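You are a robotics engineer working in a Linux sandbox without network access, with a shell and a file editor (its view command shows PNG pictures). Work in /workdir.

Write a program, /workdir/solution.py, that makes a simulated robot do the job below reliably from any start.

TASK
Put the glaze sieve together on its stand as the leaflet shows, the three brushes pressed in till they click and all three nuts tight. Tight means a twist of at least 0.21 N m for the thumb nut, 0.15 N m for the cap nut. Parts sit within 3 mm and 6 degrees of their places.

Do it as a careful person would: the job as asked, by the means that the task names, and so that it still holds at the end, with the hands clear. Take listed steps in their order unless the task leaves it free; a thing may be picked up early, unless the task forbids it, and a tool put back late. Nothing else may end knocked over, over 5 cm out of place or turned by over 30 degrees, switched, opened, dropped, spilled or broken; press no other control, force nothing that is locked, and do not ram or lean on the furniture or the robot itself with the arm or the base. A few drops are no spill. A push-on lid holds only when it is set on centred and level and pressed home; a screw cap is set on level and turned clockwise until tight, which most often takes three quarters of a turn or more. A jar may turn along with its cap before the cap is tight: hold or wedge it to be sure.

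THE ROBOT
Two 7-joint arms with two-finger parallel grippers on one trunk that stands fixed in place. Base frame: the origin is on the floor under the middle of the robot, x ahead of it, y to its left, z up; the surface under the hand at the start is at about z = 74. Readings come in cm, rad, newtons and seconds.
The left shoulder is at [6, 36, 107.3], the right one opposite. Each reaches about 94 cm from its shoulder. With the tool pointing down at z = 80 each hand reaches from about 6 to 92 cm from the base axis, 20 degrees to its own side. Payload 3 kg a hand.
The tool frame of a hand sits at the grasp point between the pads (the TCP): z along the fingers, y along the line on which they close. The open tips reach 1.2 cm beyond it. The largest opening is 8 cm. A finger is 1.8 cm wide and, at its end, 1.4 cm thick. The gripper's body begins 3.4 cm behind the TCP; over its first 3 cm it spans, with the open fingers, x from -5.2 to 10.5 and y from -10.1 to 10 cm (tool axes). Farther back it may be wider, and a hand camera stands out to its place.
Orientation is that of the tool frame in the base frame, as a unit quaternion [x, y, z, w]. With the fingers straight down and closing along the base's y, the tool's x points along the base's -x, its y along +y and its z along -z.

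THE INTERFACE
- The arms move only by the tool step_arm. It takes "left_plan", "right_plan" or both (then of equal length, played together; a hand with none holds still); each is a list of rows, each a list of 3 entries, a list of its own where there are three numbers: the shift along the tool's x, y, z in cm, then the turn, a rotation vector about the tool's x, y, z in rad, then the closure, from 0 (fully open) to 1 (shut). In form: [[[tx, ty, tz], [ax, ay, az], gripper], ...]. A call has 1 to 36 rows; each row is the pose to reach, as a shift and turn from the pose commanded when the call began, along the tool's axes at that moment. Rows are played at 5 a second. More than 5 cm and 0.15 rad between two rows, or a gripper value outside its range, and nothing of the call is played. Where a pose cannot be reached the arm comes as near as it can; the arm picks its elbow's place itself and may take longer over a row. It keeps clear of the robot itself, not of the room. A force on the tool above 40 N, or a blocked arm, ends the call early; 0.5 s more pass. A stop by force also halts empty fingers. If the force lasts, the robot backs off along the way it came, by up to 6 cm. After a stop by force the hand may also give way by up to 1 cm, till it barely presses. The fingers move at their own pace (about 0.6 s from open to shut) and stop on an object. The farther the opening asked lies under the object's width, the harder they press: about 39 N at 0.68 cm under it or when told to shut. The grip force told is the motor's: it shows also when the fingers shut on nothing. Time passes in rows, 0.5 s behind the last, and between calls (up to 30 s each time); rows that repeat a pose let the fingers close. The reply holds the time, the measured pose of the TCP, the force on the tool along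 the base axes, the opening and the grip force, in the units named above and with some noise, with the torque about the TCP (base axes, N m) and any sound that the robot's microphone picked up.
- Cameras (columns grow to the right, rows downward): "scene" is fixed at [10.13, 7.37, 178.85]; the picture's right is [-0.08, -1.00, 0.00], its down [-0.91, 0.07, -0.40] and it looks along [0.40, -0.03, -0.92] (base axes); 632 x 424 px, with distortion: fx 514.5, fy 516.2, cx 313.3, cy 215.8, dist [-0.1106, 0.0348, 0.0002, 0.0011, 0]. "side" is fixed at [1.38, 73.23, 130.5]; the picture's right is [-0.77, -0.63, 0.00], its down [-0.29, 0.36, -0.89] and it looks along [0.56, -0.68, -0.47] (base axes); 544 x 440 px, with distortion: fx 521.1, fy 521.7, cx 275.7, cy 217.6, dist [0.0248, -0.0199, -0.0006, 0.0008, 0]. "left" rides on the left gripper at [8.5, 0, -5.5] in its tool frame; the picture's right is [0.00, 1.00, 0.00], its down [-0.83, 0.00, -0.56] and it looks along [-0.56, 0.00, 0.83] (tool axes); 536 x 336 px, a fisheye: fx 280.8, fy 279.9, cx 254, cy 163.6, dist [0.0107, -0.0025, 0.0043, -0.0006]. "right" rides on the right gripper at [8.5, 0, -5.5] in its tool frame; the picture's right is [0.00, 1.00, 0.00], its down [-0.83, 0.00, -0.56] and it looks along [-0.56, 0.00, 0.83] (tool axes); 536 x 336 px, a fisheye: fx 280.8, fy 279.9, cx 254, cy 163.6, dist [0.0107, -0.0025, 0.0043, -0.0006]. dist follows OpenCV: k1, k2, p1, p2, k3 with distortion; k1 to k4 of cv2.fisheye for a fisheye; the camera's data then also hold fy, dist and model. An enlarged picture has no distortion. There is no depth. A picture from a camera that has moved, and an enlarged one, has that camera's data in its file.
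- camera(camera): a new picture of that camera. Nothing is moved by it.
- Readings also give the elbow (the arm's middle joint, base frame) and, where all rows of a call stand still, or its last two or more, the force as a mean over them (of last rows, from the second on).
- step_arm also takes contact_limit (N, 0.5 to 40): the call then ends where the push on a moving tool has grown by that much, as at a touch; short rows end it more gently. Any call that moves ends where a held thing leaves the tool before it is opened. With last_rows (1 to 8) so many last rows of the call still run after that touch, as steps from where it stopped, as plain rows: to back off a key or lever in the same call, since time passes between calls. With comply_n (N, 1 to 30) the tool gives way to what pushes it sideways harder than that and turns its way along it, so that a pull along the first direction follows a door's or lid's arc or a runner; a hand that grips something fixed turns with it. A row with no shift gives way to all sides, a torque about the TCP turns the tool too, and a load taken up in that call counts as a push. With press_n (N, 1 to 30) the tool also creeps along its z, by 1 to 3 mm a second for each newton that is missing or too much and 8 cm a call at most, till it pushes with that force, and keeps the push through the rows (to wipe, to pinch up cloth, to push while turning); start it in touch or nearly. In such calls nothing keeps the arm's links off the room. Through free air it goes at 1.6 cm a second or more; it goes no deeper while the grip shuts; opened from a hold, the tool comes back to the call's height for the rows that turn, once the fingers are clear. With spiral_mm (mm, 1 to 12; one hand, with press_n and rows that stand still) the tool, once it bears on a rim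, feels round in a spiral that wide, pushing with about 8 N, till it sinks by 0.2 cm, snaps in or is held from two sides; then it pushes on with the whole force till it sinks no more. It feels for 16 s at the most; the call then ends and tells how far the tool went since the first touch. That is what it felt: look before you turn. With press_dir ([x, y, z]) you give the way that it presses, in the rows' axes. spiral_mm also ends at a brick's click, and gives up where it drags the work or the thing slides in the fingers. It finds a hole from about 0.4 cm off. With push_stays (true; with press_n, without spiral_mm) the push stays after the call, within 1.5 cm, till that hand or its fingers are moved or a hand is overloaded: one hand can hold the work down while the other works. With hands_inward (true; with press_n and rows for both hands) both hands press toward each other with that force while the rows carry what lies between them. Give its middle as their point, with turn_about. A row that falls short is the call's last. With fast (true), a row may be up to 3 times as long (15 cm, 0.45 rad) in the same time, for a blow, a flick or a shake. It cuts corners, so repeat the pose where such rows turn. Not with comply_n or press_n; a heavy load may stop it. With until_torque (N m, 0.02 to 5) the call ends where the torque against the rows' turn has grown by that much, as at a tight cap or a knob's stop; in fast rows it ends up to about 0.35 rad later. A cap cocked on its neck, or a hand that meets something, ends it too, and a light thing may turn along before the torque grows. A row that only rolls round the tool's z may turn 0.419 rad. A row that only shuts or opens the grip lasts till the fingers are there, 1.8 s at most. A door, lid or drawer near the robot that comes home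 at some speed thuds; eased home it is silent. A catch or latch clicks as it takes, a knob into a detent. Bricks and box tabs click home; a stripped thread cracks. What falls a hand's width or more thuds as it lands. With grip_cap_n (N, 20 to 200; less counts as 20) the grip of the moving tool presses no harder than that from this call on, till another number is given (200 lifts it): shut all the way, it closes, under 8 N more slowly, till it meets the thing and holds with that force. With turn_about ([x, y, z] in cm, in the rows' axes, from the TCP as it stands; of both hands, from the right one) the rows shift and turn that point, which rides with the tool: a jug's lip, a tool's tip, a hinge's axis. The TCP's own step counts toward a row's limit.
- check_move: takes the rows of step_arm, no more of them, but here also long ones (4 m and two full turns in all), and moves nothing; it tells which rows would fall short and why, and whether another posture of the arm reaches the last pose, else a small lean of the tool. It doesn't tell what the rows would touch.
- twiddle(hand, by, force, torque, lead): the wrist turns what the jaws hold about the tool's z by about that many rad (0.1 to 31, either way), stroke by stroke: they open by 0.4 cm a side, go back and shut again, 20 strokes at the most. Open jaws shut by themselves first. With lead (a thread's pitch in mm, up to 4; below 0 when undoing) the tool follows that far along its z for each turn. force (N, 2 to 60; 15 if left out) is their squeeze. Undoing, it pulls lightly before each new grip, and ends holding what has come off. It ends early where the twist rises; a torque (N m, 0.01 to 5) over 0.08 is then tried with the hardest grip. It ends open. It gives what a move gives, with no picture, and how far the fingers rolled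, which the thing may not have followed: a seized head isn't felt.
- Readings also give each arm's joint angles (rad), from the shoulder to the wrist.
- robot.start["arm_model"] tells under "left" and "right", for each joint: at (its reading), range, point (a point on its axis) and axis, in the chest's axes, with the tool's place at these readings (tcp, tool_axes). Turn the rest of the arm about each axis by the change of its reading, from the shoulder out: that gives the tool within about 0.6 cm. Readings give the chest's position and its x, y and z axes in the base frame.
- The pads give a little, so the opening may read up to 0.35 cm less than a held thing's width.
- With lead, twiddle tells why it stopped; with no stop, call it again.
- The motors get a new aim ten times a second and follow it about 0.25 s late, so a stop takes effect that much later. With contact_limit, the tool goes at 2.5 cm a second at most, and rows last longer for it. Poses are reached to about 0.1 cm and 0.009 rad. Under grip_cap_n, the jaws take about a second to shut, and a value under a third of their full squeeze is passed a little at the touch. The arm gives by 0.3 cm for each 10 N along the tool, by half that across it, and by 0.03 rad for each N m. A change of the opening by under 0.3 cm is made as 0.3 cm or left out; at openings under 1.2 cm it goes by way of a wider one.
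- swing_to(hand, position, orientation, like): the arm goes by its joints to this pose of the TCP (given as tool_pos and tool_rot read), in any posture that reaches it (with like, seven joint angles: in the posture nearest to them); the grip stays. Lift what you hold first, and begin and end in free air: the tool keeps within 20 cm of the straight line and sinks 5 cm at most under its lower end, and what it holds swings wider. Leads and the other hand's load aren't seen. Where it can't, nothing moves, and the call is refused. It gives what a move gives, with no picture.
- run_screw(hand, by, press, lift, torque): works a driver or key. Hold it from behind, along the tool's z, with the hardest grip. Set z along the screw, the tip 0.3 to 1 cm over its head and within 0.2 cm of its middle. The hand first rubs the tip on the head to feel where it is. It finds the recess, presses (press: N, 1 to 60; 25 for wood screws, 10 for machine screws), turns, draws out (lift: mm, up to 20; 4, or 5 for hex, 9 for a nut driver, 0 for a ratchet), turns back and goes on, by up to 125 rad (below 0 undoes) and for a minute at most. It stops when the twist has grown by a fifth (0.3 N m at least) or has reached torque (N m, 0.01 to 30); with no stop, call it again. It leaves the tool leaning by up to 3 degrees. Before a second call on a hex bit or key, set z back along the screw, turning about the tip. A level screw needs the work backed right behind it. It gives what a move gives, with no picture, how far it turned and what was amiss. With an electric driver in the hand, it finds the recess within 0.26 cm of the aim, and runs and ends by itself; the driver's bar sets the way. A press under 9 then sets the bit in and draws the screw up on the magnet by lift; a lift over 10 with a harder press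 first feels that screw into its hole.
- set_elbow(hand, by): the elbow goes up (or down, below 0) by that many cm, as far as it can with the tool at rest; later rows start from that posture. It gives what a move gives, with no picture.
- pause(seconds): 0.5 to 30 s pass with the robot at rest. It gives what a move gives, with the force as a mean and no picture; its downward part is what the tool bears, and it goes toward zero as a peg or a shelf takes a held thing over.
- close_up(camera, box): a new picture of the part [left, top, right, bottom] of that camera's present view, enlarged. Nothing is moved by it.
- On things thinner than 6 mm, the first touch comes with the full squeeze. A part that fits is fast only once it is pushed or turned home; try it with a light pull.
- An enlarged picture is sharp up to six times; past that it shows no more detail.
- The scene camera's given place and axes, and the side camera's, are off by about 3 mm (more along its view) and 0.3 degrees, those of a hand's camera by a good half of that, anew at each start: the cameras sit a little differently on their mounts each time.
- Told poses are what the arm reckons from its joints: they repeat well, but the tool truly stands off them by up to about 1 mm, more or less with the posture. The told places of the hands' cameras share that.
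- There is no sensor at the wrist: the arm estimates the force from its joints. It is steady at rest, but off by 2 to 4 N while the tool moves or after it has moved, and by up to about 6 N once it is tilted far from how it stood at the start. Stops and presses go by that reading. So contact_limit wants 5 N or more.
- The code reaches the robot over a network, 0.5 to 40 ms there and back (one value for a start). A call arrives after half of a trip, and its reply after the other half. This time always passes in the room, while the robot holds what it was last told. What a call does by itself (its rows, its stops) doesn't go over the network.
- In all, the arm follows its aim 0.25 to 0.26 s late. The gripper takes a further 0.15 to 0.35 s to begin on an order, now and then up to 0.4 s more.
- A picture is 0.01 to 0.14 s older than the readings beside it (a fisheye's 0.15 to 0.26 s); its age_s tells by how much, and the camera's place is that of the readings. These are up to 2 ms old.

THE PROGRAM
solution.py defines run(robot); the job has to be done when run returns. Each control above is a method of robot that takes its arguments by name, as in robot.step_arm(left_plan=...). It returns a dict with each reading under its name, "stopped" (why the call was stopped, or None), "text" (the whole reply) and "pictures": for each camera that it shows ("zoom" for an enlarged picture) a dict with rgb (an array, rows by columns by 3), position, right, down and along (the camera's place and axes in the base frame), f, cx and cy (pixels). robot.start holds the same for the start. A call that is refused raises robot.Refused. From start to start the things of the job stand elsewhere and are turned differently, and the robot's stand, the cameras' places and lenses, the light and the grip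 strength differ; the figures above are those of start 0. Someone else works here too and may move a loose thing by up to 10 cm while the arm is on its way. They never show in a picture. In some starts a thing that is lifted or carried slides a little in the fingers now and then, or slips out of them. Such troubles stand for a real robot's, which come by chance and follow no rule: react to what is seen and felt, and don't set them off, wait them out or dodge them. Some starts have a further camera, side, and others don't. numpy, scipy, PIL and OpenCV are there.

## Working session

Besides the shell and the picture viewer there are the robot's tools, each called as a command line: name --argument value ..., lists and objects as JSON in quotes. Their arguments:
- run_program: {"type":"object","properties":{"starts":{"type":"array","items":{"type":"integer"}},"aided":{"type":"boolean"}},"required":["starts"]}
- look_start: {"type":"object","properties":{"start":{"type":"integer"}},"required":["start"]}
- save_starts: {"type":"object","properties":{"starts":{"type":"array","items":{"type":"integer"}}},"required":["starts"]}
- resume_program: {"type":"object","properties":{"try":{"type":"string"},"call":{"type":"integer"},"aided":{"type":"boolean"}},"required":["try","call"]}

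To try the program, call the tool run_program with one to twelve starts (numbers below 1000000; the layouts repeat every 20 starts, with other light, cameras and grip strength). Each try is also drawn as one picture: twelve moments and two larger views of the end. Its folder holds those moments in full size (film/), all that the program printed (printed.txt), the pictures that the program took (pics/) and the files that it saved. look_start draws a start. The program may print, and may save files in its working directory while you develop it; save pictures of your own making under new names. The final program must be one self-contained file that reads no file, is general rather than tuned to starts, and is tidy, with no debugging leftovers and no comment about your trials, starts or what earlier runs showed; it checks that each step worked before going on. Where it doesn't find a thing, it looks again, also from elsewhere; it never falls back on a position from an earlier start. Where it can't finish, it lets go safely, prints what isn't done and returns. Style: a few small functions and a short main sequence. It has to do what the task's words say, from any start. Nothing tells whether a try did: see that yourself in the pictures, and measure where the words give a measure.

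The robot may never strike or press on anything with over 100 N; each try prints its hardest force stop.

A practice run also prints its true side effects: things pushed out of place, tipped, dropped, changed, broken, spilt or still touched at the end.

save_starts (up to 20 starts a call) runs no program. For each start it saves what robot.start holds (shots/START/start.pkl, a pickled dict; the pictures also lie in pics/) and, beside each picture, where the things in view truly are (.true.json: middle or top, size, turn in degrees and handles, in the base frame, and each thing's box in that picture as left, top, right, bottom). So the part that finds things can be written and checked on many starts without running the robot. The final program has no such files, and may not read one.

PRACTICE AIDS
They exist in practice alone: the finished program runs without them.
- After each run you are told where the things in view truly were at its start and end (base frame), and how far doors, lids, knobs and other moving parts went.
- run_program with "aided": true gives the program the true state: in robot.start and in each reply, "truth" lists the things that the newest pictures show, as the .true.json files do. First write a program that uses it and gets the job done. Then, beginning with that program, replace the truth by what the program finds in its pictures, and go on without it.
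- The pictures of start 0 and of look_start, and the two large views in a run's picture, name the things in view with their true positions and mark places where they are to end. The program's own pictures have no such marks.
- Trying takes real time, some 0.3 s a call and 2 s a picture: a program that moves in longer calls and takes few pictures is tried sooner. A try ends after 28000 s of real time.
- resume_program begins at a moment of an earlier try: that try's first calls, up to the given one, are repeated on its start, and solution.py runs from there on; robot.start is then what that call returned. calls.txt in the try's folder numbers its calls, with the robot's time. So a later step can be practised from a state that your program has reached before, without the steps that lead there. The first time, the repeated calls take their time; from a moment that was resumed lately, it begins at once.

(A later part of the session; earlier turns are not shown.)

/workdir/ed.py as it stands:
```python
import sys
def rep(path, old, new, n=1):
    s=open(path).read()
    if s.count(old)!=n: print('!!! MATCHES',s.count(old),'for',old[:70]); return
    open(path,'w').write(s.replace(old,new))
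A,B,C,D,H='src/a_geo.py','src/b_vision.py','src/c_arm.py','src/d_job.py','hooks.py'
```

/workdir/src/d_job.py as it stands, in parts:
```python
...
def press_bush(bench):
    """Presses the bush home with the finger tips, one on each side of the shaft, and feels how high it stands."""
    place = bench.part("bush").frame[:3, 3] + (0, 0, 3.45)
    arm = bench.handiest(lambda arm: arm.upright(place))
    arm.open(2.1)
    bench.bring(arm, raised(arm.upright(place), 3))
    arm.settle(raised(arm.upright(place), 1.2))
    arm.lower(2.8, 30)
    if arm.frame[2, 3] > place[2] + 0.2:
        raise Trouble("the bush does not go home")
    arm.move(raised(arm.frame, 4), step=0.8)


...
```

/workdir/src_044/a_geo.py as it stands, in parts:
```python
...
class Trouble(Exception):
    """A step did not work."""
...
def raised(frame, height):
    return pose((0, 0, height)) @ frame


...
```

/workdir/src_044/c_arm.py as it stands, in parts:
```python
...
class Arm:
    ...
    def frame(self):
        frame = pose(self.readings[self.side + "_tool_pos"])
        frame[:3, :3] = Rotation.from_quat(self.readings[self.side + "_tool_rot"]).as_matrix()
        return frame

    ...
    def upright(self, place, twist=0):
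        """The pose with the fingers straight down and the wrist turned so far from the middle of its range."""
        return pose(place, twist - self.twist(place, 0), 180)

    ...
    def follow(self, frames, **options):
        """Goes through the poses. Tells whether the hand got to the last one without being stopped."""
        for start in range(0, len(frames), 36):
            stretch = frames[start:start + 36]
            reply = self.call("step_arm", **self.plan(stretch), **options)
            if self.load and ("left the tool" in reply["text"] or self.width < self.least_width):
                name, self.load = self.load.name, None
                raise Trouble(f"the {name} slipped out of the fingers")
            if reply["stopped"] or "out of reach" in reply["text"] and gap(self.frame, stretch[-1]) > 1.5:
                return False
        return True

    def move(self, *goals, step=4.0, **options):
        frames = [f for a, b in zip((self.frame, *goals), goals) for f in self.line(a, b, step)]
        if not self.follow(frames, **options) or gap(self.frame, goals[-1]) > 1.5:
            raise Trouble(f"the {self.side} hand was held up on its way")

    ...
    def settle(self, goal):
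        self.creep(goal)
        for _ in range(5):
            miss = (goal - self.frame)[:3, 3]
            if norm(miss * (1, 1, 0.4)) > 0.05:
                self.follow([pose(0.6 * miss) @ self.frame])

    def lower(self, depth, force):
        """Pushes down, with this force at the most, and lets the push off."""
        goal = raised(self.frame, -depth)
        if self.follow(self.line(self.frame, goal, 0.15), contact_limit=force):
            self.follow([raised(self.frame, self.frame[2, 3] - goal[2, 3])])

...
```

```bash
cd /workdir && for r in 039 040 041 044; do for d in runs/${r}_*; do k=${d##*start}; echo "$r $k: $(W=250 ./lg $r $k 'MOUNT pressing the bush' 12 | awk 'NR>1&&/=== MOUNT/{exit} NR>1' | sed 's/the force on the tool passed.*/FORCE40/; s/step_arm//; s/elbow.*//' | cut -c9-110 | tr '\n' '|')"; done; done
```

```text
039 300:   371 right {'cl': 32} [50.8, 7.84, 90.47] F [-0.8, -0.8, 1.1] w 2.08 ["row 19 (right hand): CONTACT|
039 301:   346 left {'cl': 32} [56.25, 7.33, 90.46] F [-3.5, -0.9, 0.7] w 2.05 ['row 10 (left hand): FORCE40|
039 302:   368 right {'cl': 32} [57.55, 2.68, 90.43] F [0.0, -0.2, 2.5] w 2.1 ["row 19 (right hand): CONTACT|
039 303:   396 right {'cl': 32} [52.59, -5.17, 90.43] F [0.4, 0.1, 2.3] w 2.05 ["row 19 (right hand): CONTACT|
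039 304:   449 right {'cl': 32} [64.06, -13.39, 90.49] F [-0.5, 0.2, 3.2] w 2.05 ["row 19 (right hand): CONTACT|
039 308:  |  356 left {'cl': 32} [60.65, 13.31, 90.46] F [0.8, -1.3, 3.5] w 2.18 ["row 19 (left hand): CONTACT|
039 309:   341 right {'cl': 32} [63.13, 4.09, 90.47] F [-6.5, -4.2, 26.7] w 2.05 []|
039 312:   354 right {'cl': 32} [61.11, -2.21, 90.5] F [1.2, -0.1, 1.9] w 2.05 ["row 19 (right hand): CONTACT|
039 314:   360 right {'cl': 32} [54.98, -9.19, 90.59] F [1.4, 0.5, 1.7] w 2.1 ["row 19 (right hand): CONTACT|
039 315:   353 right {'cl': 32} [51.91, -0.17, 90.51] F [0.3, 0.0, -0.6] w 2.07 ["row 18 (right hand): CONTACT|
039 317:   396 left {'cl': 32} [62.95, 12.95, 90.59] F [-1.9, 0.9, 3.0] w 2.14 ["row 19 (left hand): CONTACT|
039 319:   338 right {'cl': 32} [55.43, 5.3, 90.48] F [-6.6, -7.9, 29.7] w 2.15 []|  339 right {} [55.4, 5.27, 90.5] F [2.1, -1.0, 0.3] w 2.13 ['row 1 (right hand): FORCE40|
040 405:  |  437 left {'cl': 32} [66.94, 12.14, 90.46] F [-6.0, 3.1, 26.6] w 2.2 []|
040 406:   383 right {'cl': 32} [65.27, 4.13, 90.43] F [-7.7, -6.5, 26.9] w 2.12 []|
040 407:   400 right {'cl': 32} [50.7, 12.3, 90.47] F [-6.0, -7.9, 28.3] w 2.12 []|  401 right {} [50.59, 12.27, 90.47] F [-1.2, -0.6, 0.2] w 2.11 ['row 1 (right hand): FORCE40|
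040 410:   371 right {'cl': 32} [57.38, -2.3, 90.44] F [0.0, -0.9, 3.3] w 2.07 ["row 19 (right hand): CONTACT|
040 411:   399 left {'cl': 32} [63.18, 7.33, 90.46] F [1.2, 0.6, 3.2] w 2.04 ["row 19 (left hand): CONTACT|
040 413:   392 right {'cl': 32} [66.1, 0.94, 90.47] F [-6.2, -6.5, 27.4] w 2.06 []|
040 416:   354 right {'cl': 32} [51.41, -3.17, 90.52] F [-2.0, 0.9, 1.0] w 2.1 ["row 16 (right hand): CONTACT|
040 418:   384 right {'cl': 32} [67.87, 1.23, 90.44] F [-7.1, -4.4, 29.3] w 2.06 []|
040 425:  |  436 left {'cl': 32} [66.97, 12.14, 90.42] F [-9.6, 4.7, 28.5] w 2.27 []|  437 left {} [66.99, 12.14, 90.44] F [-1.7, 0.7, 1.2] w 2.24 ['row 1 (left hand): FORCE40|
040 431:   388 left {'cl': 32} [63.15, 7.26, 90.42] F [-6.7, 5.0, 29.2] w 2.14 []|
040 433:   368 right {'cl': 32} [66.12, 0.84, 90.46] F [-6.2, -3.1, 29.0] w 2.07 []|
040 436:   352 right {'cl': 32} [51.44, -3.11, 90.61] F [-0.1, -0.5, 0.5] w 2.15 ["row 17 (right hand): CONTACT|
041 500:   355 right {'cl': 32} [50.7, 7.96, 90.47] F [-0.9, -1.0, 3.1] w 2.05 ["row 19 (right hand): CONTACT|
041 501:   363 left {'cl': 32} [56.28, 7.28, 90.53] F [-1.3, 1.1, 0.5] w 2.06 ['row 9 (left hand): FORCE40|
041 502:   354 right {'cl': 32} [57.54, 2.45, 90.5] F [-0.6, -0.5, 1.9] w 2.14 ["row 19 (right hand): CONTACT|
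041 503:   431 right {'cl': 32} [52.62, -5.27, 90.44] F [-1.3, -0.4, 3.3] w 2.1 ["row 19 (right hand): CONTACT|
041 504:   401 right {'cl': 32} [63.85, -13.54, 90.5] F [0.9, -0.4, 3.0] w 2.14 ["row 19 (right hand): CONTACT|
041 505:  |  377 left {'cl': 32} [66.78, 12.25, 90.37] F [-7.1, 3.5, 28.6] w 2.2 []|
041 507:   497 right {'cl': 32} [50.72, 12.46, 90.48] F [0.8, -1.5, 0.8] w 2.09 ['row 12 (right hand): FORCE40|
041 508:  |  330 left {'cl': 32} [60.79, 13.16, 90.49] F [-6.6, 5.0, 31.2] w 2.18 []|  332 left {} [60.73, 13.18, 90.47] F [0.8, -0.2, 0.9] w 2.17 ['row 1 (left hand): FORCE40| free_hands ok| |  375 left {'cl': 32} [60.84, 13.19, 90.48] F [1.4, 0.4, 3.4] w 2.1 ["row 19 (left hand): CONTACT|
041 510:   353 right {'cl': 32} [57.38, -2.28, 90.49] F [1.0, -0.5, 3.6] w 2.09 ["row 19 (right hand): CONTACT|
041 511:   380 left {'cl': 32} [63.13, 7.04, 90.55] F [-0.3, -0.2, 3.5] w 2.13 ["row 19 (left hand): CONTACT|
041 514:   370 right {'cl': 32} [55.02, -9.13, 90.51] F [0.6, 1.3, 3.0] w 2.12 ["row 19 (right hand): CONTACT|
041 518:   382 right {'cl': 32} [67.84, 1.07, 90.44] F [-7.1, -1.8, 25.6] w 2.08 []|
044 500:   347 right {'cl': 30} [50.59, 7.92, 90.44] F [-0.3, -2.2, 6.6] w 2.07 ["row 19 (right hand): CONTACT|
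044 501:   340 left {'cl': 30} [56.3, 7.25, 90.61] F [1.2, 1.2, -1.2] w 2.06 ["row 19 (left hand): CONTACT|
044 508:  |  342 left {'cl': 30} [60.85, 13.31, 90.47] F [0.0, -0.7, 3.3] w 2.2 ['row 16 (left hand): FORCE40|
044 511:   382 left {'cl': 30} [63.07, 7.08, 90.58] F [-1.1, 0.0, 3.8] w 2.13 ["row 19 (left hand): CONTACT|  383 left {} [62.94, 7.02, 90.59] F [-0.8, -0.2, 1.1] w 2.13 ['row 2 (left hand): FORCE40| free_hands ok|  411 left {'cl': 30} [63.05, 7.02, 90.6] F [-1.2, -0.4, 1.9] w 2.13 ['row 9 (left hand): FORCE40|
044 514:   447 left {'cl': 30} [54.91, -9.25, 90.51] F [-6.2, 6.0, 22.8] w 2.14 ["row 19 (left hand): CONTACT|
044 606:   403 right {'cl': 30} [65.36, 4.22, 90.47] F [-6.3, -4.0, 29.3] w 2.13 []|
044 609:   343 right {'cl': 30} [63.18, 4.27, 90.5] F [-0.3, 1.6, 7.7] w 2.13 ["row 19 (right hand): CONTACT|
044 612:   399 right {'cl': 30} [60.92, -2.01, 90.46] F [-2.4, -1.0, 5.1] w 2.11 ["row 19 (right hand): CONTACT|
044 613:   391 right {'cl': 30} [66.16, 0.82, 90.49] F [-6.1, -4.9, 26.3] w 2.07 []|  392 right {} [66.2, 0.81, 90.51] F [-0.8, -0.9, 0.3] w 2.05 ['row 1 (right hand): FORCE40|
044 615:   472 right {'cl': 30} [51.99, 0.02, 90.54] F [-0.8, 0.9, 2.4] w 2.07 ["row 18 (right hand): CONTACT|
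044 617:   367 left {'cl': 30} [63.09, 13.18, 90.51] F [1.1, 2.1, -0.4] w 2.11 ["row 19 (left hand): CONTACT|
044 619:   333 right {'cl': 30} [55.48, 5.24, 90.56] F [0.4, -0.5, 1.1] w 2.09 ["row 19 (right hand): CONTACT|  334 right {} [55.43, 5.21, 90.51] F [0.2, -0.2, 0.4] w 2.12 ['row 1 (right hand): FORCE40| free_hands ok|  357 left {'cl': 30} [55.5, 5.17, 90.5] F [0.7, -1.6, 1.5] w 2.23 ["row 19 (left hand): CONTACT|
```

```bash
cd /workdir && python3 - <<'E'
from ed import *
rep(D,'''    arm.settle(raised(arm.upright(place), 1.2))
    arm.lower(2.8, 30)
    if arm.frame[2, 3] > place[2] + 0.2:
        raise Trouble("the bush does not go home")
    arm.move(raised(arm.frame, 4), step=0.8)
''','''    for force in (26, 32):
        arm.settle(raised(arm.upright(place), 1.2))
        arm.lower(2.8, force)
        if arm.frame[2, 3] < place[2] + 0.2:
            arm.move(raised(arm.frame, 4), step=0.8)
            return
    raise Trouble("the bush does not go home")
''')
E
./build.sh dev && python3 -c "import solution" && cat build.sh; cp -r src src_045
```

```text
#!/bin/sh
# ./build.sh dev -> with logging hooks (log.txt, pNNN.jpg, fits.pkl in the run folder); ./build.sh -> final
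cd /workdir; cat src/a_geo.py src/b_vision.py src/c_arm.py src/d_job.py > solution.py
[ "$1" = dev ] && cat hooks.py $2 >> solution.py
python3 -m py_compile solution.py
```

run_program --starts '[700,701,702,703,704,705,707,710,711,714,715,716]'

```text
start 700: the program ran to its end; ended at 1442 s after 626 calls; force stops 0; side effects: none; picture: runs/045_start700/film.png
truly, at the start (base frame, cm): mesh screen middle [35.0, 27.5, 75.8], turned 96.0 degrees; brush rotor middle [45.6, -13.3, 78.9], turned -34.0 degrees; sieve hopper middle [54.1, 34.0, 77.0], turned -86.0 degrees; sieve bridge middle [73.4, -25.4, 74.6], turned 150.0 degrees; brass bush middle [50.0, -30.1, 75.1], turned 29.0 degrees; sieve crank middle [68.9, 4.3, 76.3], turned -107.0 degrees; sieve brush middle [62.5, 11.1, 75.7], turned -116.0 degrees; sieve brush middle [65.8, -7.2, 75.7], turned -179.0 degrees; sieve brush middle [57.0, -12.2, 75.7], turned 117.0 degrees; thumb nut middle [59.9, 21.5, 74.7], turned -22.0 degrees; thumb nut middle [38.2, 9.0, 74.7], turned -146.0 degrees; cap nut middle [36.2, 2.5, 74.9], turned -9.0 degrees; leaflet middle [82.9, 11.7, 87.3], turned -85.0 degrees; catch bowl middle [50.6, 8.0, 76.3], turned 6.0 degrees
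truly, at the end (base frame, cm): mesh screen middle [50.5, 8.0, 82.2], turned 81.0 degrees; brush rotor middle [51.3, 8.1, 87.1], turned -87.0 degrees; sieve hopper middle [50.6, 7.9, 84.0], turned -107.0 degrees; sieve bridge middle [50.6, 8.1, 87.6], turned -84.0 degrees; brass bush middle [50.5, 8.0, 88.1], turned 79.0 degrees; sieve crank middle [50.8, 5.6, 91.9], turned -82.0 degrees; sieve brush middle [53.8, 8.2, 82.6], turned -123.0 degrees; sieve brush middle [49.0, 5.1, 82.6], turned 1.0 degrees; sieve brush middle [48.7, 10.8, 82.6], turned 172.0 degrees; thumb nut middle [49.6, 17.7, 89.0], turned 13.0 degrees; thumb nut middle [51.7, -1.6, 89.0], turned -166.0 degrees; cap nut middle [50.5, 8.0, 91.7], turned 177.0 degrees
The sieve is together.
real 1493 s

start 701: the program ran to its end; ended at 1403 s after 600 calls; force stops 0; side effects: none; picture: runs/045_start701/film.png
truly, at the start (base frame, cm): mesh screen middle [41.5, 29.8, 75.8], turned 82.0 degrees; brush rotor middle [60.8, -11.9, 78.9], turned 157.0 degrees; sieve hopper middle [60.6, 36.4, 77.0], turned -115.0 degrees; sieve bridge middle [75.3, -15.0, 74.6], turned -74.0 degrees; brass bush middle [73.9, 3.0, 75.1], turned -21.0 degrees; sieve crank middle [71.0, 15.5, 76.3], turned 81.0 degrees; sieve brush middle [46.9, -15.7, 75.7], turned 107.0 degrees; sieve brush middle [41.6, 14.5, 75.7], turned 77.0 degrees; sieve brush middle [59.2, -22.8, 75.7], turned 106.0 degrees; thumb nut middle [36.6, 6.5, 74.7], turned -140.0 degrees; thumb nut middle [45.3, -22.7, 74.7], turned 30.0 degrees; cap nut middle [47.0, 17.4, 74.9], turned 130.0 degrees; catch bowl middle [56.2, 7.2, 76.3], turned 7.0 degrees
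truly, at the end (base frame, cm): mesh screen middle [56.2, 7.3, 82.2], turned 90.0 degrees; brush rotor middle [57.0, 7.3, 87.1], turned -87.0 degrees; sieve hopper middle [56.2, 7.2, 84.0], turned -126.0 degrees; sieve bridge middle [56.1, 7.3, 87.6], turned -83.0 degrees; brass bush middle [56.1, 7.3, 88.2], turned -99.0 degrees; sieve crank middle [56.5, 4.8, 91.9], turned -82.0 degrees; sieve brush middle [54.7, 4.4, 82.6], turned -80.0 degrees; sieve brush middle [54.3, 10.1, 82.6], turned -109.0 degrees; sieve brush middle [59.4, 7.5, 82.6], turned 48.0 degrees; thumb nut middle [55.1, 16.9, 89.0], turned -119.0 degrees; thumb nut middle [57.4, -2.4, 89.0], turned 30.0 degrees; cap nut middle [56.2, 7.3, 91.7], turned 59.0 degrees
The sieve is together.
real 1564 s

start 702: the program ran to its end; ended at 1402 s after 619 calls; force stops 0; side effects: none; picture: runs/045_start702/film.png
truly, at the start (base frame, cm): mesh screen middle [39.9, 26.7, 75.8], turned -170.0 degrees; brush rotor middle [43.0, -15.5, 78.9], turned -30.0 degrees; sieve hopper middle [60.2, 35.0, 77.0], turned -56.0 degrees; sieve bridge middle [70.0, -24.0, 74.6], turned -88.0 degrees; brass bush middle [58.6, -13.0, 75.1], turned -155.0 degrees; sieve crank middle [51.3, -35.2, 76.3], turned 98.0 degrees; sieve brush middle [81.4, -28.4, 75.7], turned -111.0 degrees; sieve brush middle [75.6, -15.1, 75.7], turned 36.0 degrees; sieve brush middle [79.8, -22.2, 75.7], turned -157.0 degrees; thumb nut middle [72.9, 1.0, 74.7], turned -166.0 degrees; thumb nut middle [62.9, -20.4, 74.7], turned -136.0 degrees; cap nut middle [45.3, 5.1, 74.9], turned 92.0 degrees; catch bowl middle [57.5, 2.6, 76.3], turned 2.0 degrees
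truly, at the end (base frame, cm): mesh screen middle [57.6, 2.6, 82.2], turned -166.0 degrees; brush rotor middle [58.4, 2.5, 87.1], turned -92.0 degrees; sieve hopper middle [57.6, 2.5, 84.0], turned -92.0 degrees; sieve bridge middle [57.5, 2.6, 87.6], turned -88.0 degrees; brass bush middle [57.6, 2.6, 88.1], turned -133.0 degrees; sieve crank middle [57.8, 0.1, 91.9], turned -87.0 degrees; sieve brush middle [55.9, -0.3, 82.6], turned -23.0 degrees; sieve brush middle [60.9, 2.5, 82.6], turned -145.0 degrees; sieve brush middle [56.1, 5.5, 82.6], turned 163.0 degrees; thumb nut middle [57.2, 12.3, 89.0], turned 11.0 degrees; thumb nut middle [57.9, -7.1, 89.0], turned -119.0 degrees; cap nut middle [57.6, 2.6, 91.7], turned -135.0 degrees
The sieve is together.
real 1496 s

start 703: the program ran to its end; ended at 1347 s after 591 calls; force stops 1, the hardest at 40 N; side effects: none; picture: runs/045_start703/film.png
truly, at the start (base frame, cm): mesh screen middle [47.4, 21.7, 75.8], turned 177.0 degrees; brush rotor middle [35.3, -29.8, 78.9], turned -66.0 degrees; sieve hopper middle [64.8, 14.8, 77.0], turned -106.0 degrees; sieve bridge middle [49.6, -39.6, 74.6], turned -92.0 degrees; brass bush middle [41.5, -41.8, 75.1], turned 61.0 degrees; sieve crank middle [62.7, -19.7, 76.3], turned 52.0 degrees; sieve brush middle [41.9, -3.9, 75.7], turned 15.0 degrees; sieve brush middle [37.0, -8.4, 75.7], turned 79.0 degrees; sieve brush middle [58.7, -32.1, 75.7], turned -149.0 degrees; thumb nut middle [67.0, -10.0, 74.7], turned 107.0 degrees; thumb nut middle [43.2, 4.7, 74.7], turned 90.0 degrees; cap nut middle [31.8, -0.1, 74.9], turned -104.0 degrees; leaflet middle [84.6, -10.3, 87.3], turned -95.0 degrees; catch bowl middle [52.6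, -5.3, 76.3], turned -6.0 degrees
truly, at the end (base frame, cm): mesh screen middle [52.6, -5.2, 82.2], turned 173.0 degrees; brush rotor middle [53.4, -5.3, 87.1], turned -100.0 degrees; sieve hopper middle [52.6, -5.3, 84.0], turned -109.0 degrees; sieve bridge middle [52.6, -5.2, 87.6], turned -96.0 degrees; brass bush middle [52.7, -5.2, 88.2], turned 96.0 degrees; sieve crank middle [52.4, -7.7, 91.9], turned -95.0 degrees; sieve brush middle [55.9, -5.7, 82.6], turned -134.0 degrees; sieve brush middle [51.5, -2.1, 82.6], turned 140.0 degrees; sieve brush middle [50.5, -7.7, 82.6], turned 28.0 degrees; thumb nut middle [51.5, -15.0, 89.0], turned -36.0 degrees; thumb nut middle [53.6, 4.3, 89.0], turned 78.0 degrees; cap nut middle [52.6, -5.2, 91.7], turned -178.0 degrees
The sieve is together.
real 1534 s

start 704: the program ran to its end; ended at 1568 s after 712 calls; force stops 0; side effects: none; picture: runs/045_start704/film.png
truly, at the start (base frame, cm): mesh screen middle [63.2, 14.9, 75.8], turned 180.0 degrees; brush rotor middle [61.3, -38.4, 78.9], turned -45.0 degrees; sieve hopper middle [79.4, 4.9, 77.0], turned -104.0 degrees; sieve bridge middle [73.9, -40.4, 74.6], turned -87.0 degrees; brass bush middle [45.7, -51.1, 75.1], turned 153.0 degrees; sieve crank middle [46.7, -5.9, 76.3], turned -96.0 degrees; sieve brush middle [45.2, -22.5, 75.7], turned 6.0 degrees; sieve brush middle [53.1, -21.2, 75.7], turned 98.0 degrees; sieve brush middle [79.1, -23.8, 75.7], turned 178.0 degrees; thumb nut middle [74.0, -22.1, 74.7], turned -140.0 degrees; thumb nut middle [81.6, -8.0, 74.7], turned -87.0 degrees; cap nut middle [49.0, 12.1, 74.9], turned -9.0 degrees; catch bowl middle [63.8, -13.4, 76.3], turned -12.0 degrees
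truly, at the end (base frame, cm): mesh screen middle [63.8, -13.3, 82.2], turned 169.0 degrees; brush rotor middle [64.6, -13.6, 87.1], turned -106.0 degrees; sieve hopper middle [63.7, -13.3, 84.0], turned -94.0 degrees; sieve bridge middle [63.8, -13.3, 87.6], turned -103.0 degrees; brass bush middle [63.7, -13.3, 88.1], turned -148.0 degrees; sieve crank middle [63.3, -15.8, 91.9], turned -101.0 degrees; sieve brush middle [63.0, -10.1, 82.6], turned 48.0 degrees; sieve brush middle [66.9, -14.2, 82.6], turned 71.0 degrees; sieve brush middle [61.4, -15.6, 82.6], turned 78.0 degrees; thumb nut middle [61.7, -22.9, 89.0], turned 143.0 degrees; thumb nut middle [65.9, -3.9, 89.0], turned -155.0 degrees; cap nut middle [63.8, -13.3, 91.7], turned -165.0 degrees
the screen slipped out of the fingers; looking again
The sieve is together.
real 1666 s

start 705: the program ran to its end; ended at 2015 s after 928 calls; force stops 0; side effects: none; picture: runs/045_start705/film.png
truly, at the start (base frame, cm): mesh screen middle [51.7, 46.2, 75.8], turned -114.0 degrees; brush rotor middle [55.0, -12.0, 78.9], turned -59.0 degrees; sieve hopper middle [72.7, 34.9, 77.0], turned 111.0 degrees; sieve bridge middle [70.8, -29.8, 74.6], turned 143.0 degrees; brass bush middle [54.2, -22.2, 75.1], turned 115.0 degrees; sieve crank middle [78.2, 10.4, 76.3], turned 97.0 degrees; sieve brush middle [58.6, -2.2, 75.7], turned -8.0 degrees; sieve brush middle [48.2, 8.5, 75.7], turned -162.0 degrees; sieve brush middle [76.4, 1.7, 75.7], turned 42.0 degrees; thumb nut middle [53.6, 24.4, 74.7], turned -163.0 degrees; thumb nut middle [48.0, 25.4, 74.7], turned 31.0 degrees; cap nut middle [82.3, -8.3, 74.9], turned -55.0 degrees; catch bowl middle [66.7, 12.1, 76.3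], turned 2.0 degrees
truly, at the end (base frame, cm): mesh screen middle [66.9, 12.2, 82.2], turned -141.0 degrees; brush rotor middle [67.3, 11.5, 87.1], turned -139.0 degrees; sieve hopper middle [66.8, 12.1, 84.0], turned 136.0 degrees; sieve bridge middle [66.8, 12.2, 87.6], turned -87.0 degrees; brass bush middle [66.7, 12.1, 88.2], turned 94.0 degrees; sieve crank middle [64.6, 10.4, 91.7], turned -139.0 degrees; sieve brush middle [69.0, 9.7, 82.7], turned 64.0 degrees; sieve brush middle [68.0, 15.3, 82.7], turned -53.0 degrees; sieve brush middle [63.6, 11.6, 82.6], turned 71.0 degrees; thumb nut middle [66.4, 21.8, 89.0], turned 135.0 degrees; thumb nut middle [67.1, 2.4, 89.0], turned -41.0 degrees; cap nut middle [51.2, 1.8, 74.9], turned 5.0 degrees
the right hand was held up on its way; looking again
the crank is nowhere to be seen; looking again
the crank is nowhere to be seen; looking again
the crank is nowhere to be seen; looking again
the crank is nowhere to be seen; looking again
Stopped: the crank is nowhere to be seen. Not done: crank, cap nut, tightening the cap nut, turning the crank to the right.
real 1748 s

start 707: the program ran to its end; ended at 1550 s after 680 calls; force stops 0; side effects: none; picture: runs/045_start707/film.png
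truly, at the start (base frame, cm): mesh screen middle [38.6, 37.7, 75.8], turned 13.0 degrees; brush rotor middle [43.6, -11.4, 78.9], turned -125.0 degrees; sieve hopper middle [56.8, 35.4, 77.0], turned -95.0 degrees; sieve bridge middle [53.6, -14.3, 74.6], turned -96.0 degrees; brass bush middle [39.2, -25.9, 75.1], turned -158.0 degrees; sieve crank middle [68.8, -19.2, 76.3], turned -177.0 degrees; sieve brush middle [30.6, -25.4, 75.7], turned 155.0 degrees; sieve brush middle [42.1, 2.2, 75.7], turned 151.0 degrees; sieve brush middle [69.0, -11.9, 75.7], turned -54.0 degrees; thumb nut middle [61.5, -2.0, 74.7], turned 43.0 degrees; thumb nut middle [60.5, 5.2, 74.7], turned 128.0 degrees; cap nut middle [65.1, 22.6, 74.9], turned -103.0 degrees; leaflet middle [78.1, 14.9, 87.3], turned -90.0 degrees; catch bowl middle [50.7, 12.3, 76.3], turned -1.0 degrees
truly, at the end (base frame, cm): mesh screen middle [50.7, 12.4, 82.2], turned -7.0 degrees; brush rotor middle [51.5, 12.4, 87.1], turned -93.0 degrees; sieve hopper middle [50.7, 12.3, 84.0], turned -75.0 degrees; sieve bridge middle [50.7, 12.4, 87.6], turned -91.0 degrees; brass bush middle [50.7, 12.4, 88.1], turned -145.0 degrees; sieve crank middle [50.8, 9.9, 91.9], turned -88.0 degrees; sieve brush middle [54.0, 12.3, 82.6], turned 22.0 degrees; sieve brush middle [49.2, 15.4, 82.6], turned 30.0 degrees; sieve brush middle [48.9, 9.7, 82.6], turned 2.0 degrees; thumb nut middle [50.8, 22.0, 89.0], turned 136.0 degrees; thumb nut middle [50.5, 2.6, 89.0], turned -157.0 degrees; cap nut middle [50.7, 12.4, 91.7], turned 112.0 degrees
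The sieve is together.
real 1577 s

start 710: the program ran to its end; ended at 1467 s after 655 calls; force stops 0; side effects: none; picture: runs/045_start710/film.png
truly, at the start (base frame, cm): mesh screen middle [49.1, 31.5, 75.8], turned -13.0 degrees; brush rotor middle [39.4, -20.0, 78.9], turned 61.0 degrees; sieve hopper middle [67.1, 18.9, 77.0], turned -16.0 degrees; sieve bridge middle [61.4, -20.9, 74.6], turned -180.0 degrees; brass bush middle [47.3, -26.6, 75.1], turned 155.0 degrees; sieve crank middle [72.9, -38.3, 76.3], turned -152.0 degrees; sieve brush middle [48.7, -32.1, 75.7], turned -120.0 degrees; sieve brush middle [72.4, -1.8, 75.7], turned -143.0 degrees; sieve brush middle [62.9, -38.3, 75.7], turned 79.0 degrees; thumb nut middle [44.0, 8.4, 74.7], turned 161.0 degrees; thumb nut middle [43.2, 1.0, 74.7], turned 123.0 degrees; cap nut middle [68.8, 4.2, 74.9], turned -27.0 degrees
truly, at the end (base frame, cm): mesh screen middle [57.3, -2.4, 82.2], turned -46.0 degrees; brush rotor middle [58.1, -2.7, 87.1], turned -107.0 degrees; sieve hopper middle [57.4, -2.4, 84.0], turned -14.0 degrees; sieve bridge middle [57.3, -2.4, 87.6], turned 79.0 degrees; brass bush middle [57.3, -2.4, 88.2], turned 175.0 degrees; sieve crank middle [56.8, -4.9, 91.9], turned -102.0 degrees; sieve brush middle [60.5, -3.4, 82.6], turned 163.0 degrees; sieve brush middle [54.9, -4.7, 82.6], turned 141.0 degrees; sieve brush middle [56.6, 0.8, 82.6], turned 141.0 degrees; thumb nut middle [59.1, 7.2, 89.0], turned 145.0 degrees; thumb nut middle [55.6, -11.9, 89.0], turned 22.0 degrees; cap nut middle [57.3, -2.4, 91.7], turned 33.0 degrees
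The sieve is together.
real 1557 s

start 711: the program crashed; ended at 571 s after 312 calls; force stops 0; side effects: sv hopper on the floor; picture: runs/045_start711/film.png
truly, at the start (base frame, cm): mesh screen middle [48.5, 24.3, 75.8], turned -4.0 degrees; brush rotor middle [54.7, -33.2, 78.9], turned 140.0 degrees; sieve hopper middle [65.3, 28.7, 77.0], turned 99.0 degrees; sieve bridge middle [73.0, -24.2, 74.6], turned -53.0 degrees; brass bush middle [86.4, -18.4, 75.1], turned -94.0 degrees; sieve crank middle [52.4, -12.9, 76.3], turned -116.0 degrees; sieve brush middle [79.9, 18.5, 75.7], turned -163.0 degrees; sieve brush middle [53.3, 5.9, 75.7], turned -151.0 degrees; sieve brush middle [56.2, -21.0, 75.7], turned 47.0 degrees; thumb nut middle [42.3, 10.9, 74.7], turned -9.0 degrees; thumb nut middle [53.1, -1.5, 74.7], turned -179.0 degrees; cap nut middle [70.9, -8.6, 74.9], turned -55.0 degrees; catch bowl middle [63.0, 7.1, 76.3], turned 9.0 degrees
truly, at the end (base frame, cm): mesh screen middle [63.0, 8.3, 82.6], turned 2.0 degrees; brush rotor middle [62.2, 7.3, 87.3], turned 98.0 degrees; sieve hopper middle [-13.6, 40.7, 3.0], turned 48.0 degrees; sieve bridge middle [76.5, -29.4, 74.6], turned -53.0 degrees; brass bush middle [47.8, 8.5, 75.1], turned -94.0 degrees; sieve crank middle [52.5, -12.3, 76.3], turned -117.0 degrees; sieve brush middle [59.7, 7.8, 82.9], turned -127.0 degrees; sieve brush middle [64.3, 11.2, 83.5], turned 100.0 degrees; sieve brush middle [65.0, 5.7, 82.5], turned -89.0 degrees; thumb nut middle [42.3, 10.9, 74.7], turned -9.0 degrees; thumb nut middle [53.1, -1.5, 74.7], turned -179.0 degrees; cap nut middle [70.9, -8.6, 74.9], turned -55.0 degrees
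the left hand was held up on its way; looking again
Stopped: the hopper can't be put down. Not done: hopper, bridge, bush, pressing the bush in, left thumb nut, tightening the left thumb nut, right thumb nut, tightening the right thumb nut, crank, cap nut, tightening the cap nut, turning the crank to the right.
Traceback (most recent call last):
  File "solution.py", line 1645, in run
    _run(_Robot(robot)); print('real %d s'%(_t.time()-_T0))
    ~~~~^^^^^^^^^^^^^^^
  File "solution.py", line 1584, in run
    free_hands(bench)
    ~~~~~~~~~~^^^^^^^
  File "solution.py", line 1609, in g
    try: r=f(*a,**k)
           ~^^^^^^^^
  File "solution.py", line 1359, in free_hands
    put_away(bench, arm)
    ~~~~~~~~^^^^^^^^^^^^
  File "solution.py", line 1348, in put_away
    stand_down(bench, arm, place)
    ~~~~~~~~~~^^^^^^^^^^^^^^^^^^^
  File "solution.py", line 1609, in g
    try: r=f(*a,**k)
           ~^^^^^^^^
  File "solution.py", line 1157, in stand_down
    bench.bring(arm, raised(place, max(1.2 - height(place), 1)))
                                             ~~~~~~^^^^^^^
  File "solution.py", line 1155, in height
    return min(moved(hand @ arm.held, arm.load.shape.surface())[:, 2].min(),
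                                      ^^^^^^^^^^^^^^
AttributeError: 'NoneType' object has no attribute 'shape'

start 714: the program ran to its end; ended at 1357 s after 608 calls; force stops 0; side effects: none; picture: runs/045_start714/film.png
truly, at the start (base frame, cm): mesh screen middle [44.5, 14.5, 75.8], turned -178.0 degrees; brush rotor middle [59.9, -35.8, 78.9], turned -89.0 degrees; sieve hopper middle [66.1, 24.3, 77.0], turned -72.0 degrees; sieve bridge middle [68.3, -14.7, 74.6], turned -87.0 degrees; brass bush middle [41.8, -22.0, 75.1], turned 135.0 degrees; sieve crank middle [43.9, -39.0, 76.3], turned -46.0 degrees; sieve brush middle [41.6, -16.2, 75.7], turned 31.0 degrees; sieve brush middle [68.8, -31.0, 75.7], turned 61.0 degrees; sieve brush middle [41.1, -28.0, 75.7], turned 112.0 degrees; thumb nut middle [59.1, 10.1, 74.7], turned 8.0 degrees; thumb nut middle [32.5, -28.1, 74.7], turned 67.0 degrees; cap nut middle [34.1, -15.4, 74.9], turned 8.0 degrees; catch bowl middle [54.9, -9.2, 76.3], turned -9.0 degrees; leaflet middle [86.2, -14.1, 87.3], turned -102.0 degrees
truly, at the end (base frame, cm): mesh screen middle [55.0, -9.1, 82.2], turned -178.0 degrees; brush rotor middle [55.8, -9.3, 87.1], turned -102.0 degrees; sieve hopper middle [54.9, -9.2, 84.0], turned -149.0 degrees; sieve bridge middle [54.9, -9.1, 87.6], turned 81.0 degrees; brass bush middle [55.0, -9.1, 88.1], turned 129.0 degrees; sieve crank middle [54.7, -11.6, 91.9], turned -97.0 degrees; sieve brush middle [58.2, -9.8, 82.6], turned -151.0 degrees; sieve brush middle [52.8, -11.6, 82.6], turned -103.0 degrees; sieve brush middle [54.0, -6.0, 82.6], turned -178.0 degrees; thumb nut middle [56.4, 0.4, 89.0], turned -26.0 degrees; thumb nut middle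 [53.3, -18.8, 89.0], turned 9.0 degrees; cap nut middle [55.0, -9.1, 91.7], turned 80.0 degrees
The sieve is together.
real 1488 s

start 715: the program ran to its end; ended at 1405 s after 606 calls; force stops 0; side effects: none; picture: runs/045_start715/film.png
truly, at the start (base frame, cm): mesh screen middle [43.0, 28.6, 75.8], turned 159.0 degrees; brush rotor middle [38.4, -10.7, 78.9], turned 177.0 degrees; sieve hopper middle [63.3, 36.3, 77.0], turned 163.0 degrees; sieve bridge middle [60.8, -28.5, 74.6], turned 97.0 degrees; brass bush middle [26.4, -10.5, 75.1], turned 21.0 degrees; sieve crank middle [36.6, -32.2, 76.3], turned -66.0 degrees; sieve brush middle [59.8, 10.4, 75.7], turned 178.0 degrees; sieve brush middle [38.1, -18.3, 75.7], turned 76.0 degrees; sieve brush middle [52.9, -34.8, 75.7], turned 75.0 degrees; thumb nut middle [67.1, 6.7, 74.7], turned -101.0 degrees; thumb nut middle [61.3, -7.0, 74.7], turned 1.0 degrees; cap nut middle [39.6, 5.2, 74.9], turned -119.0 degrees; leaflet middle [82.2, -10.6, 87.3], turned -100.0 degrees; catch bowl middle [51.8, -0.1, 76.3], turned -4.0 degrees
truly, at the end (base frame, cm): mesh screen middle [51.9, 0.0, 82.2], turned 156.0 degrees; brush rotor middle [52.7, -0.2, 87.1], turned -100.0 degrees; sieve hopper middle [51.9, -0.1, 84.0], turned 92.0 degrees; sieve bridge middle [51.8, -0.1, 87.6], turned 86.0 degrees; brass bush middle [51.8, 0.0, 88.2], turned 77.0 degrees; sieve crank middle [51.7, -2.5, 91.9], turned -94.0 degrees; sieve brush middle [50.8, 3.1, 82.6], turned -109.0 degrees; sieve brush middle [49.8, -2.6, 82.6], turned -110.0 degrees; sieve brush middle [55.2, -0.6, 82.6], turned 15.0 degrees; thumb nut middle [52.5, 9.6, 89.0], turned 35.0 degrees; thumb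 nut middle [51.2, -9.8, 89.0], turned -29.0 degrees; cap nut middle [51.9, 0.0, 91.7], turned -177.0 degrees
The sieve is together.
real 1531 s

start 716: the program ran to its end; ended at 1585 s after 702 calls; force stops 0; side effects: none; picture: runs/045_start716/film.png
truly, at the start (base frame, cm): mesh screen middle [36.8, 13.1, 75.8], turned 1.0 degrees; brush rotor middle [33.0, -23.1, 78.9], turned 126.0 degrees; sieve hopper middle [57.1, 23.2, 77.0], turned 9.0 degrees; sieve bridge middle [67.4, -14.8, 74.6], turned 86.0 degrees; brass bush middle [56.1, -24.9, 75.1], turned -145.0 degrees; sieve crank middle [63.0, -33.8, 76.3], turned 60.0 degrees; sieve brush middle [57.4, -18.4, 75.7], turned -10.0 degrees; sieve brush middle [43.9, -41.6, 75.7], turned -79.0 degrees; sieve brush middle [43.0, -25.5, 75.7], turned 127.0 degrees; thumb nut middle [67.6, 3.3, 74.7], turned 141.0 degrees; thumb nut middle [32.0, 2.7, 74.7], turned -166.0 degrees; cap nut middle [48.6, -19.9, 74.9], turned -1.0 degrees; leaflet middle [82.6, -8.0, 87.3], turned -93.0 degrees; catch bowl middle [51.3, -3.1, 76.3], turned -6.0 degrees
truly, at the end (base frame, cm): mesh screen middle [51.4, -3.1, 82.2], turned 14.0 degrees; brush rotor middle [52.2, -3.2, 87.1], turned -101.0 degrees; sieve hopper middle [51.3, -3.1, 84.0], turned -44.0 degrees; sieve bridge middle [51.3, -3.1, 87.6], turned 84.0 degrees; brass bush middle [51.4, -3.1, 88.2], turned -8.0 degrees; sieve crank middle [51.1, -5.6, 91.9], turned -96.0 degrees; sieve brush middle [49.2, -5.5, 82.6], turned 110.0 degrees; sieve brush middle [50.4, 0.1, 82.6], turned 10.0 degrees; sieve brush middle [54.6, -3.7, 82.6], turned 56.0 degrees; thumb nut middle [52.3, 6.5, 89.0], turned -130.0 degrees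; thumb nut middle [50.3, -12.8, 89.0], turned -180.0 degrees; cap nut middle [51.4, -3.1, 91.7], turned 106.0 degrees
the bush slipped out of the fingers; looking again
the right hand was held up on its way; looking again
the crank does not point to the right; looking again
The sieve is together.
real 1695 s
```

```bash
cd /workdir && W=300 ./lg 045 711 'MOUNT pressing brush 3' 60; echo; W=300 ./lg 045 705 'MOUNT crank' 45
```

```text
1144 1144 === MOUNT crank call 515
1146 1148 elbow right [67.17, 2.42, 93.73] [0.39 0.68 0.23]
1156 1166 fit <lambda> p094 ROTOR 0.79 [66.71 12.12 82.2 ] y63.6 t0.4 d [-0.01 -0.05 0. ] 
1156 1166 fit <lambda> p094 ROTOR 0.54 [66.69 12.28 82.2 ] y153.7 t0.8 d [-0.03 0.11 0. ] 
1157 1166 fit <lambda> p094 ROTOR 0.54 [66.62 12.22 82.2 ] y-116.4 t0.7 d [-0.1 0.05 0. ] 
1157 1166 fit <lambda> p094 ROTOR 0.55 [66.84 11.97 82.2 ] y-26.4 t1.6 d [ 0.12 -0.21 0. ] 
1157 1166 read_rotor [66.72 12.17 82.2 ] y63.3 t0.0
1158 1166 in_reach plan_to_seat 0 None
1160 1166 in_reach plan_to_open_spot 150 crank 2.1 left [ 54. 9. 78. -19. 0. -20.] [ 56. -10. 78. -20. 0. -20.]
1171 1180 recognise p095 crank r2 0.64 [54.83 3.66 74. ] y100.8 t0.0
1171 1180 look_at ok 0.05
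1174 1185 pick_up ok
1181 1193 step_arm 541 left {'cl': 7} [56.13, -9.61, 77.84] F [0.7, -0.4, 1.9] w 1.72 []
1185 1198 recognise p096 crank r2 0.64 [ 57.09 -14.68 74. ] y100.1 t0.0
1185 1198 look_at ok 0.02
1185 1198 stand_down ok
1190 1208 in_reach plan_to_seat 3 crank 6.3 right [ 57. -14. 75. 100. 0. -10.] [ 67. 12. 91. -27. 0. -10.]
1197 1219 recognise p097 crank r2 0.67 [ 57.26 -14.92 74. ] y100.1 t0.0
1197 1219 look_at ok 0.30
1201 1227 pick_up ok
1208 1235 fit aim p098 CRANK 0.77 [66.82 12.08 93.41] y-26.7 t0.1 d [ 0.1 -0.06 -0.09] 
1208 1235 fit find_seat p098 SQUARE 0.70 [66.66 12.14 82.2 ] y63.4 t0.0 d [-0.06 -0.03 0. ] 
1208 1235 aim goal [ 67.14 11.93 91.29 -26.59 -0.05 -9.82] held [ 0.8 -0.02 1.48]
1210 1238 fit aim p099 CRANK 0.79 [66.63 12.12 92.54] y-26.7 t0.1 d [ 0.07 -0.04 0.01] 
1210 1238 fit find_seat p099 SQUARE 0.71 [66.62 12.16 82.2 ] y63.4 t0.0 d [-0.04 0.02 0. ] 
1210 1238 aim goal [ 67.07 11.96 91.31 -26.71 -0.15 -9.74] held [ 0.75 -0.02 1.51]
1217 1244 step_arm 571 right {'cl': 10} [67.08, 11.94, 91.11] F [0.7, -0.3, 0.9] w 2.15 []
1218 1245 set_in ok
1250 1256 step_arm 575 right {} [66.13, 11.77, 91.31] F [7.5, 2.9, -0.7] w 2.15 ['right hand out of reach: row 16 (row 16: the arm is stretched; short by 0.2 cm and 0.087 rad)']
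1250 1256 turn_to_helper ok
1255 1260 step_arm 577 right {} [65.77, 11.64, 94.19] F [1.7, -1.1, -0.8] w 3.31 ['right hand out of reach: row 5 (row 5: the arm is stretched; short by 0.8 cm and 0.0 rad)']
1255 1260 leave_seated TROUBLE the right hand was held up on its way
1257 1262 step_arm 579 right {} [65.29, 10.21, 96.27] F [0.4, 1.3, -1.1] w 3.31 ['right hand out of reach: row 1 (row 1: joint 4 at its end ; short by 0.5 cm and 0.017 rad)']
1257 1263 step_arm 580 right {} [65.17, 10.11, 102.51] F [0.4, -1.1, -1.0] w 3.31 ['right hand out of reach: row 4 (row 4: the arm is stretched; short by 1.6 cm and 0.0 rad)']
1259 1268 SWING right [35.02, -54.99, 110.01]
1259 1268 free_hands ok
1281 1297 elbow right [35.02, -54.97, 110.01] [-0.28 -0.69 -0.26]
1301 1329 elbow right [34.9, -55.01, 109.79] [-0.29 -0.69 -0.26]
1347 1397 elbow right [35.13, -54.94, 110.09] [-0.18 -0.69 -0.34]
1354 1408 fit <lambda> p105 ROTOR 0.37 [66.74 12.1 82.2 ] y115.7 t0.9 d [ 0.14 0.03 -0. ] 
1354 1408 fit <lambda> p105 ROTOR 0.42 [66.61 12.03 82.2 ] y-154.5 t0.2 d [ 0. -0.03 0. ] 
1354 1408 fit <lambda> p105 ROTOR 0.47 [66.6 11.9 82.2] y-64.0 t1.1 d [-0.01 -0.17 0. ] 
1355 1408 fit <lambda> p105 ROTOR 0.40 [66.46 12.06 82.2 ] y25.3 t0.9 d [-0.14 -0. 0. ] 
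1355 1408 read_rotor [66.6 12.07 82.2 ] y-64.0 t0.0
1358 1415 free_hands ok
```

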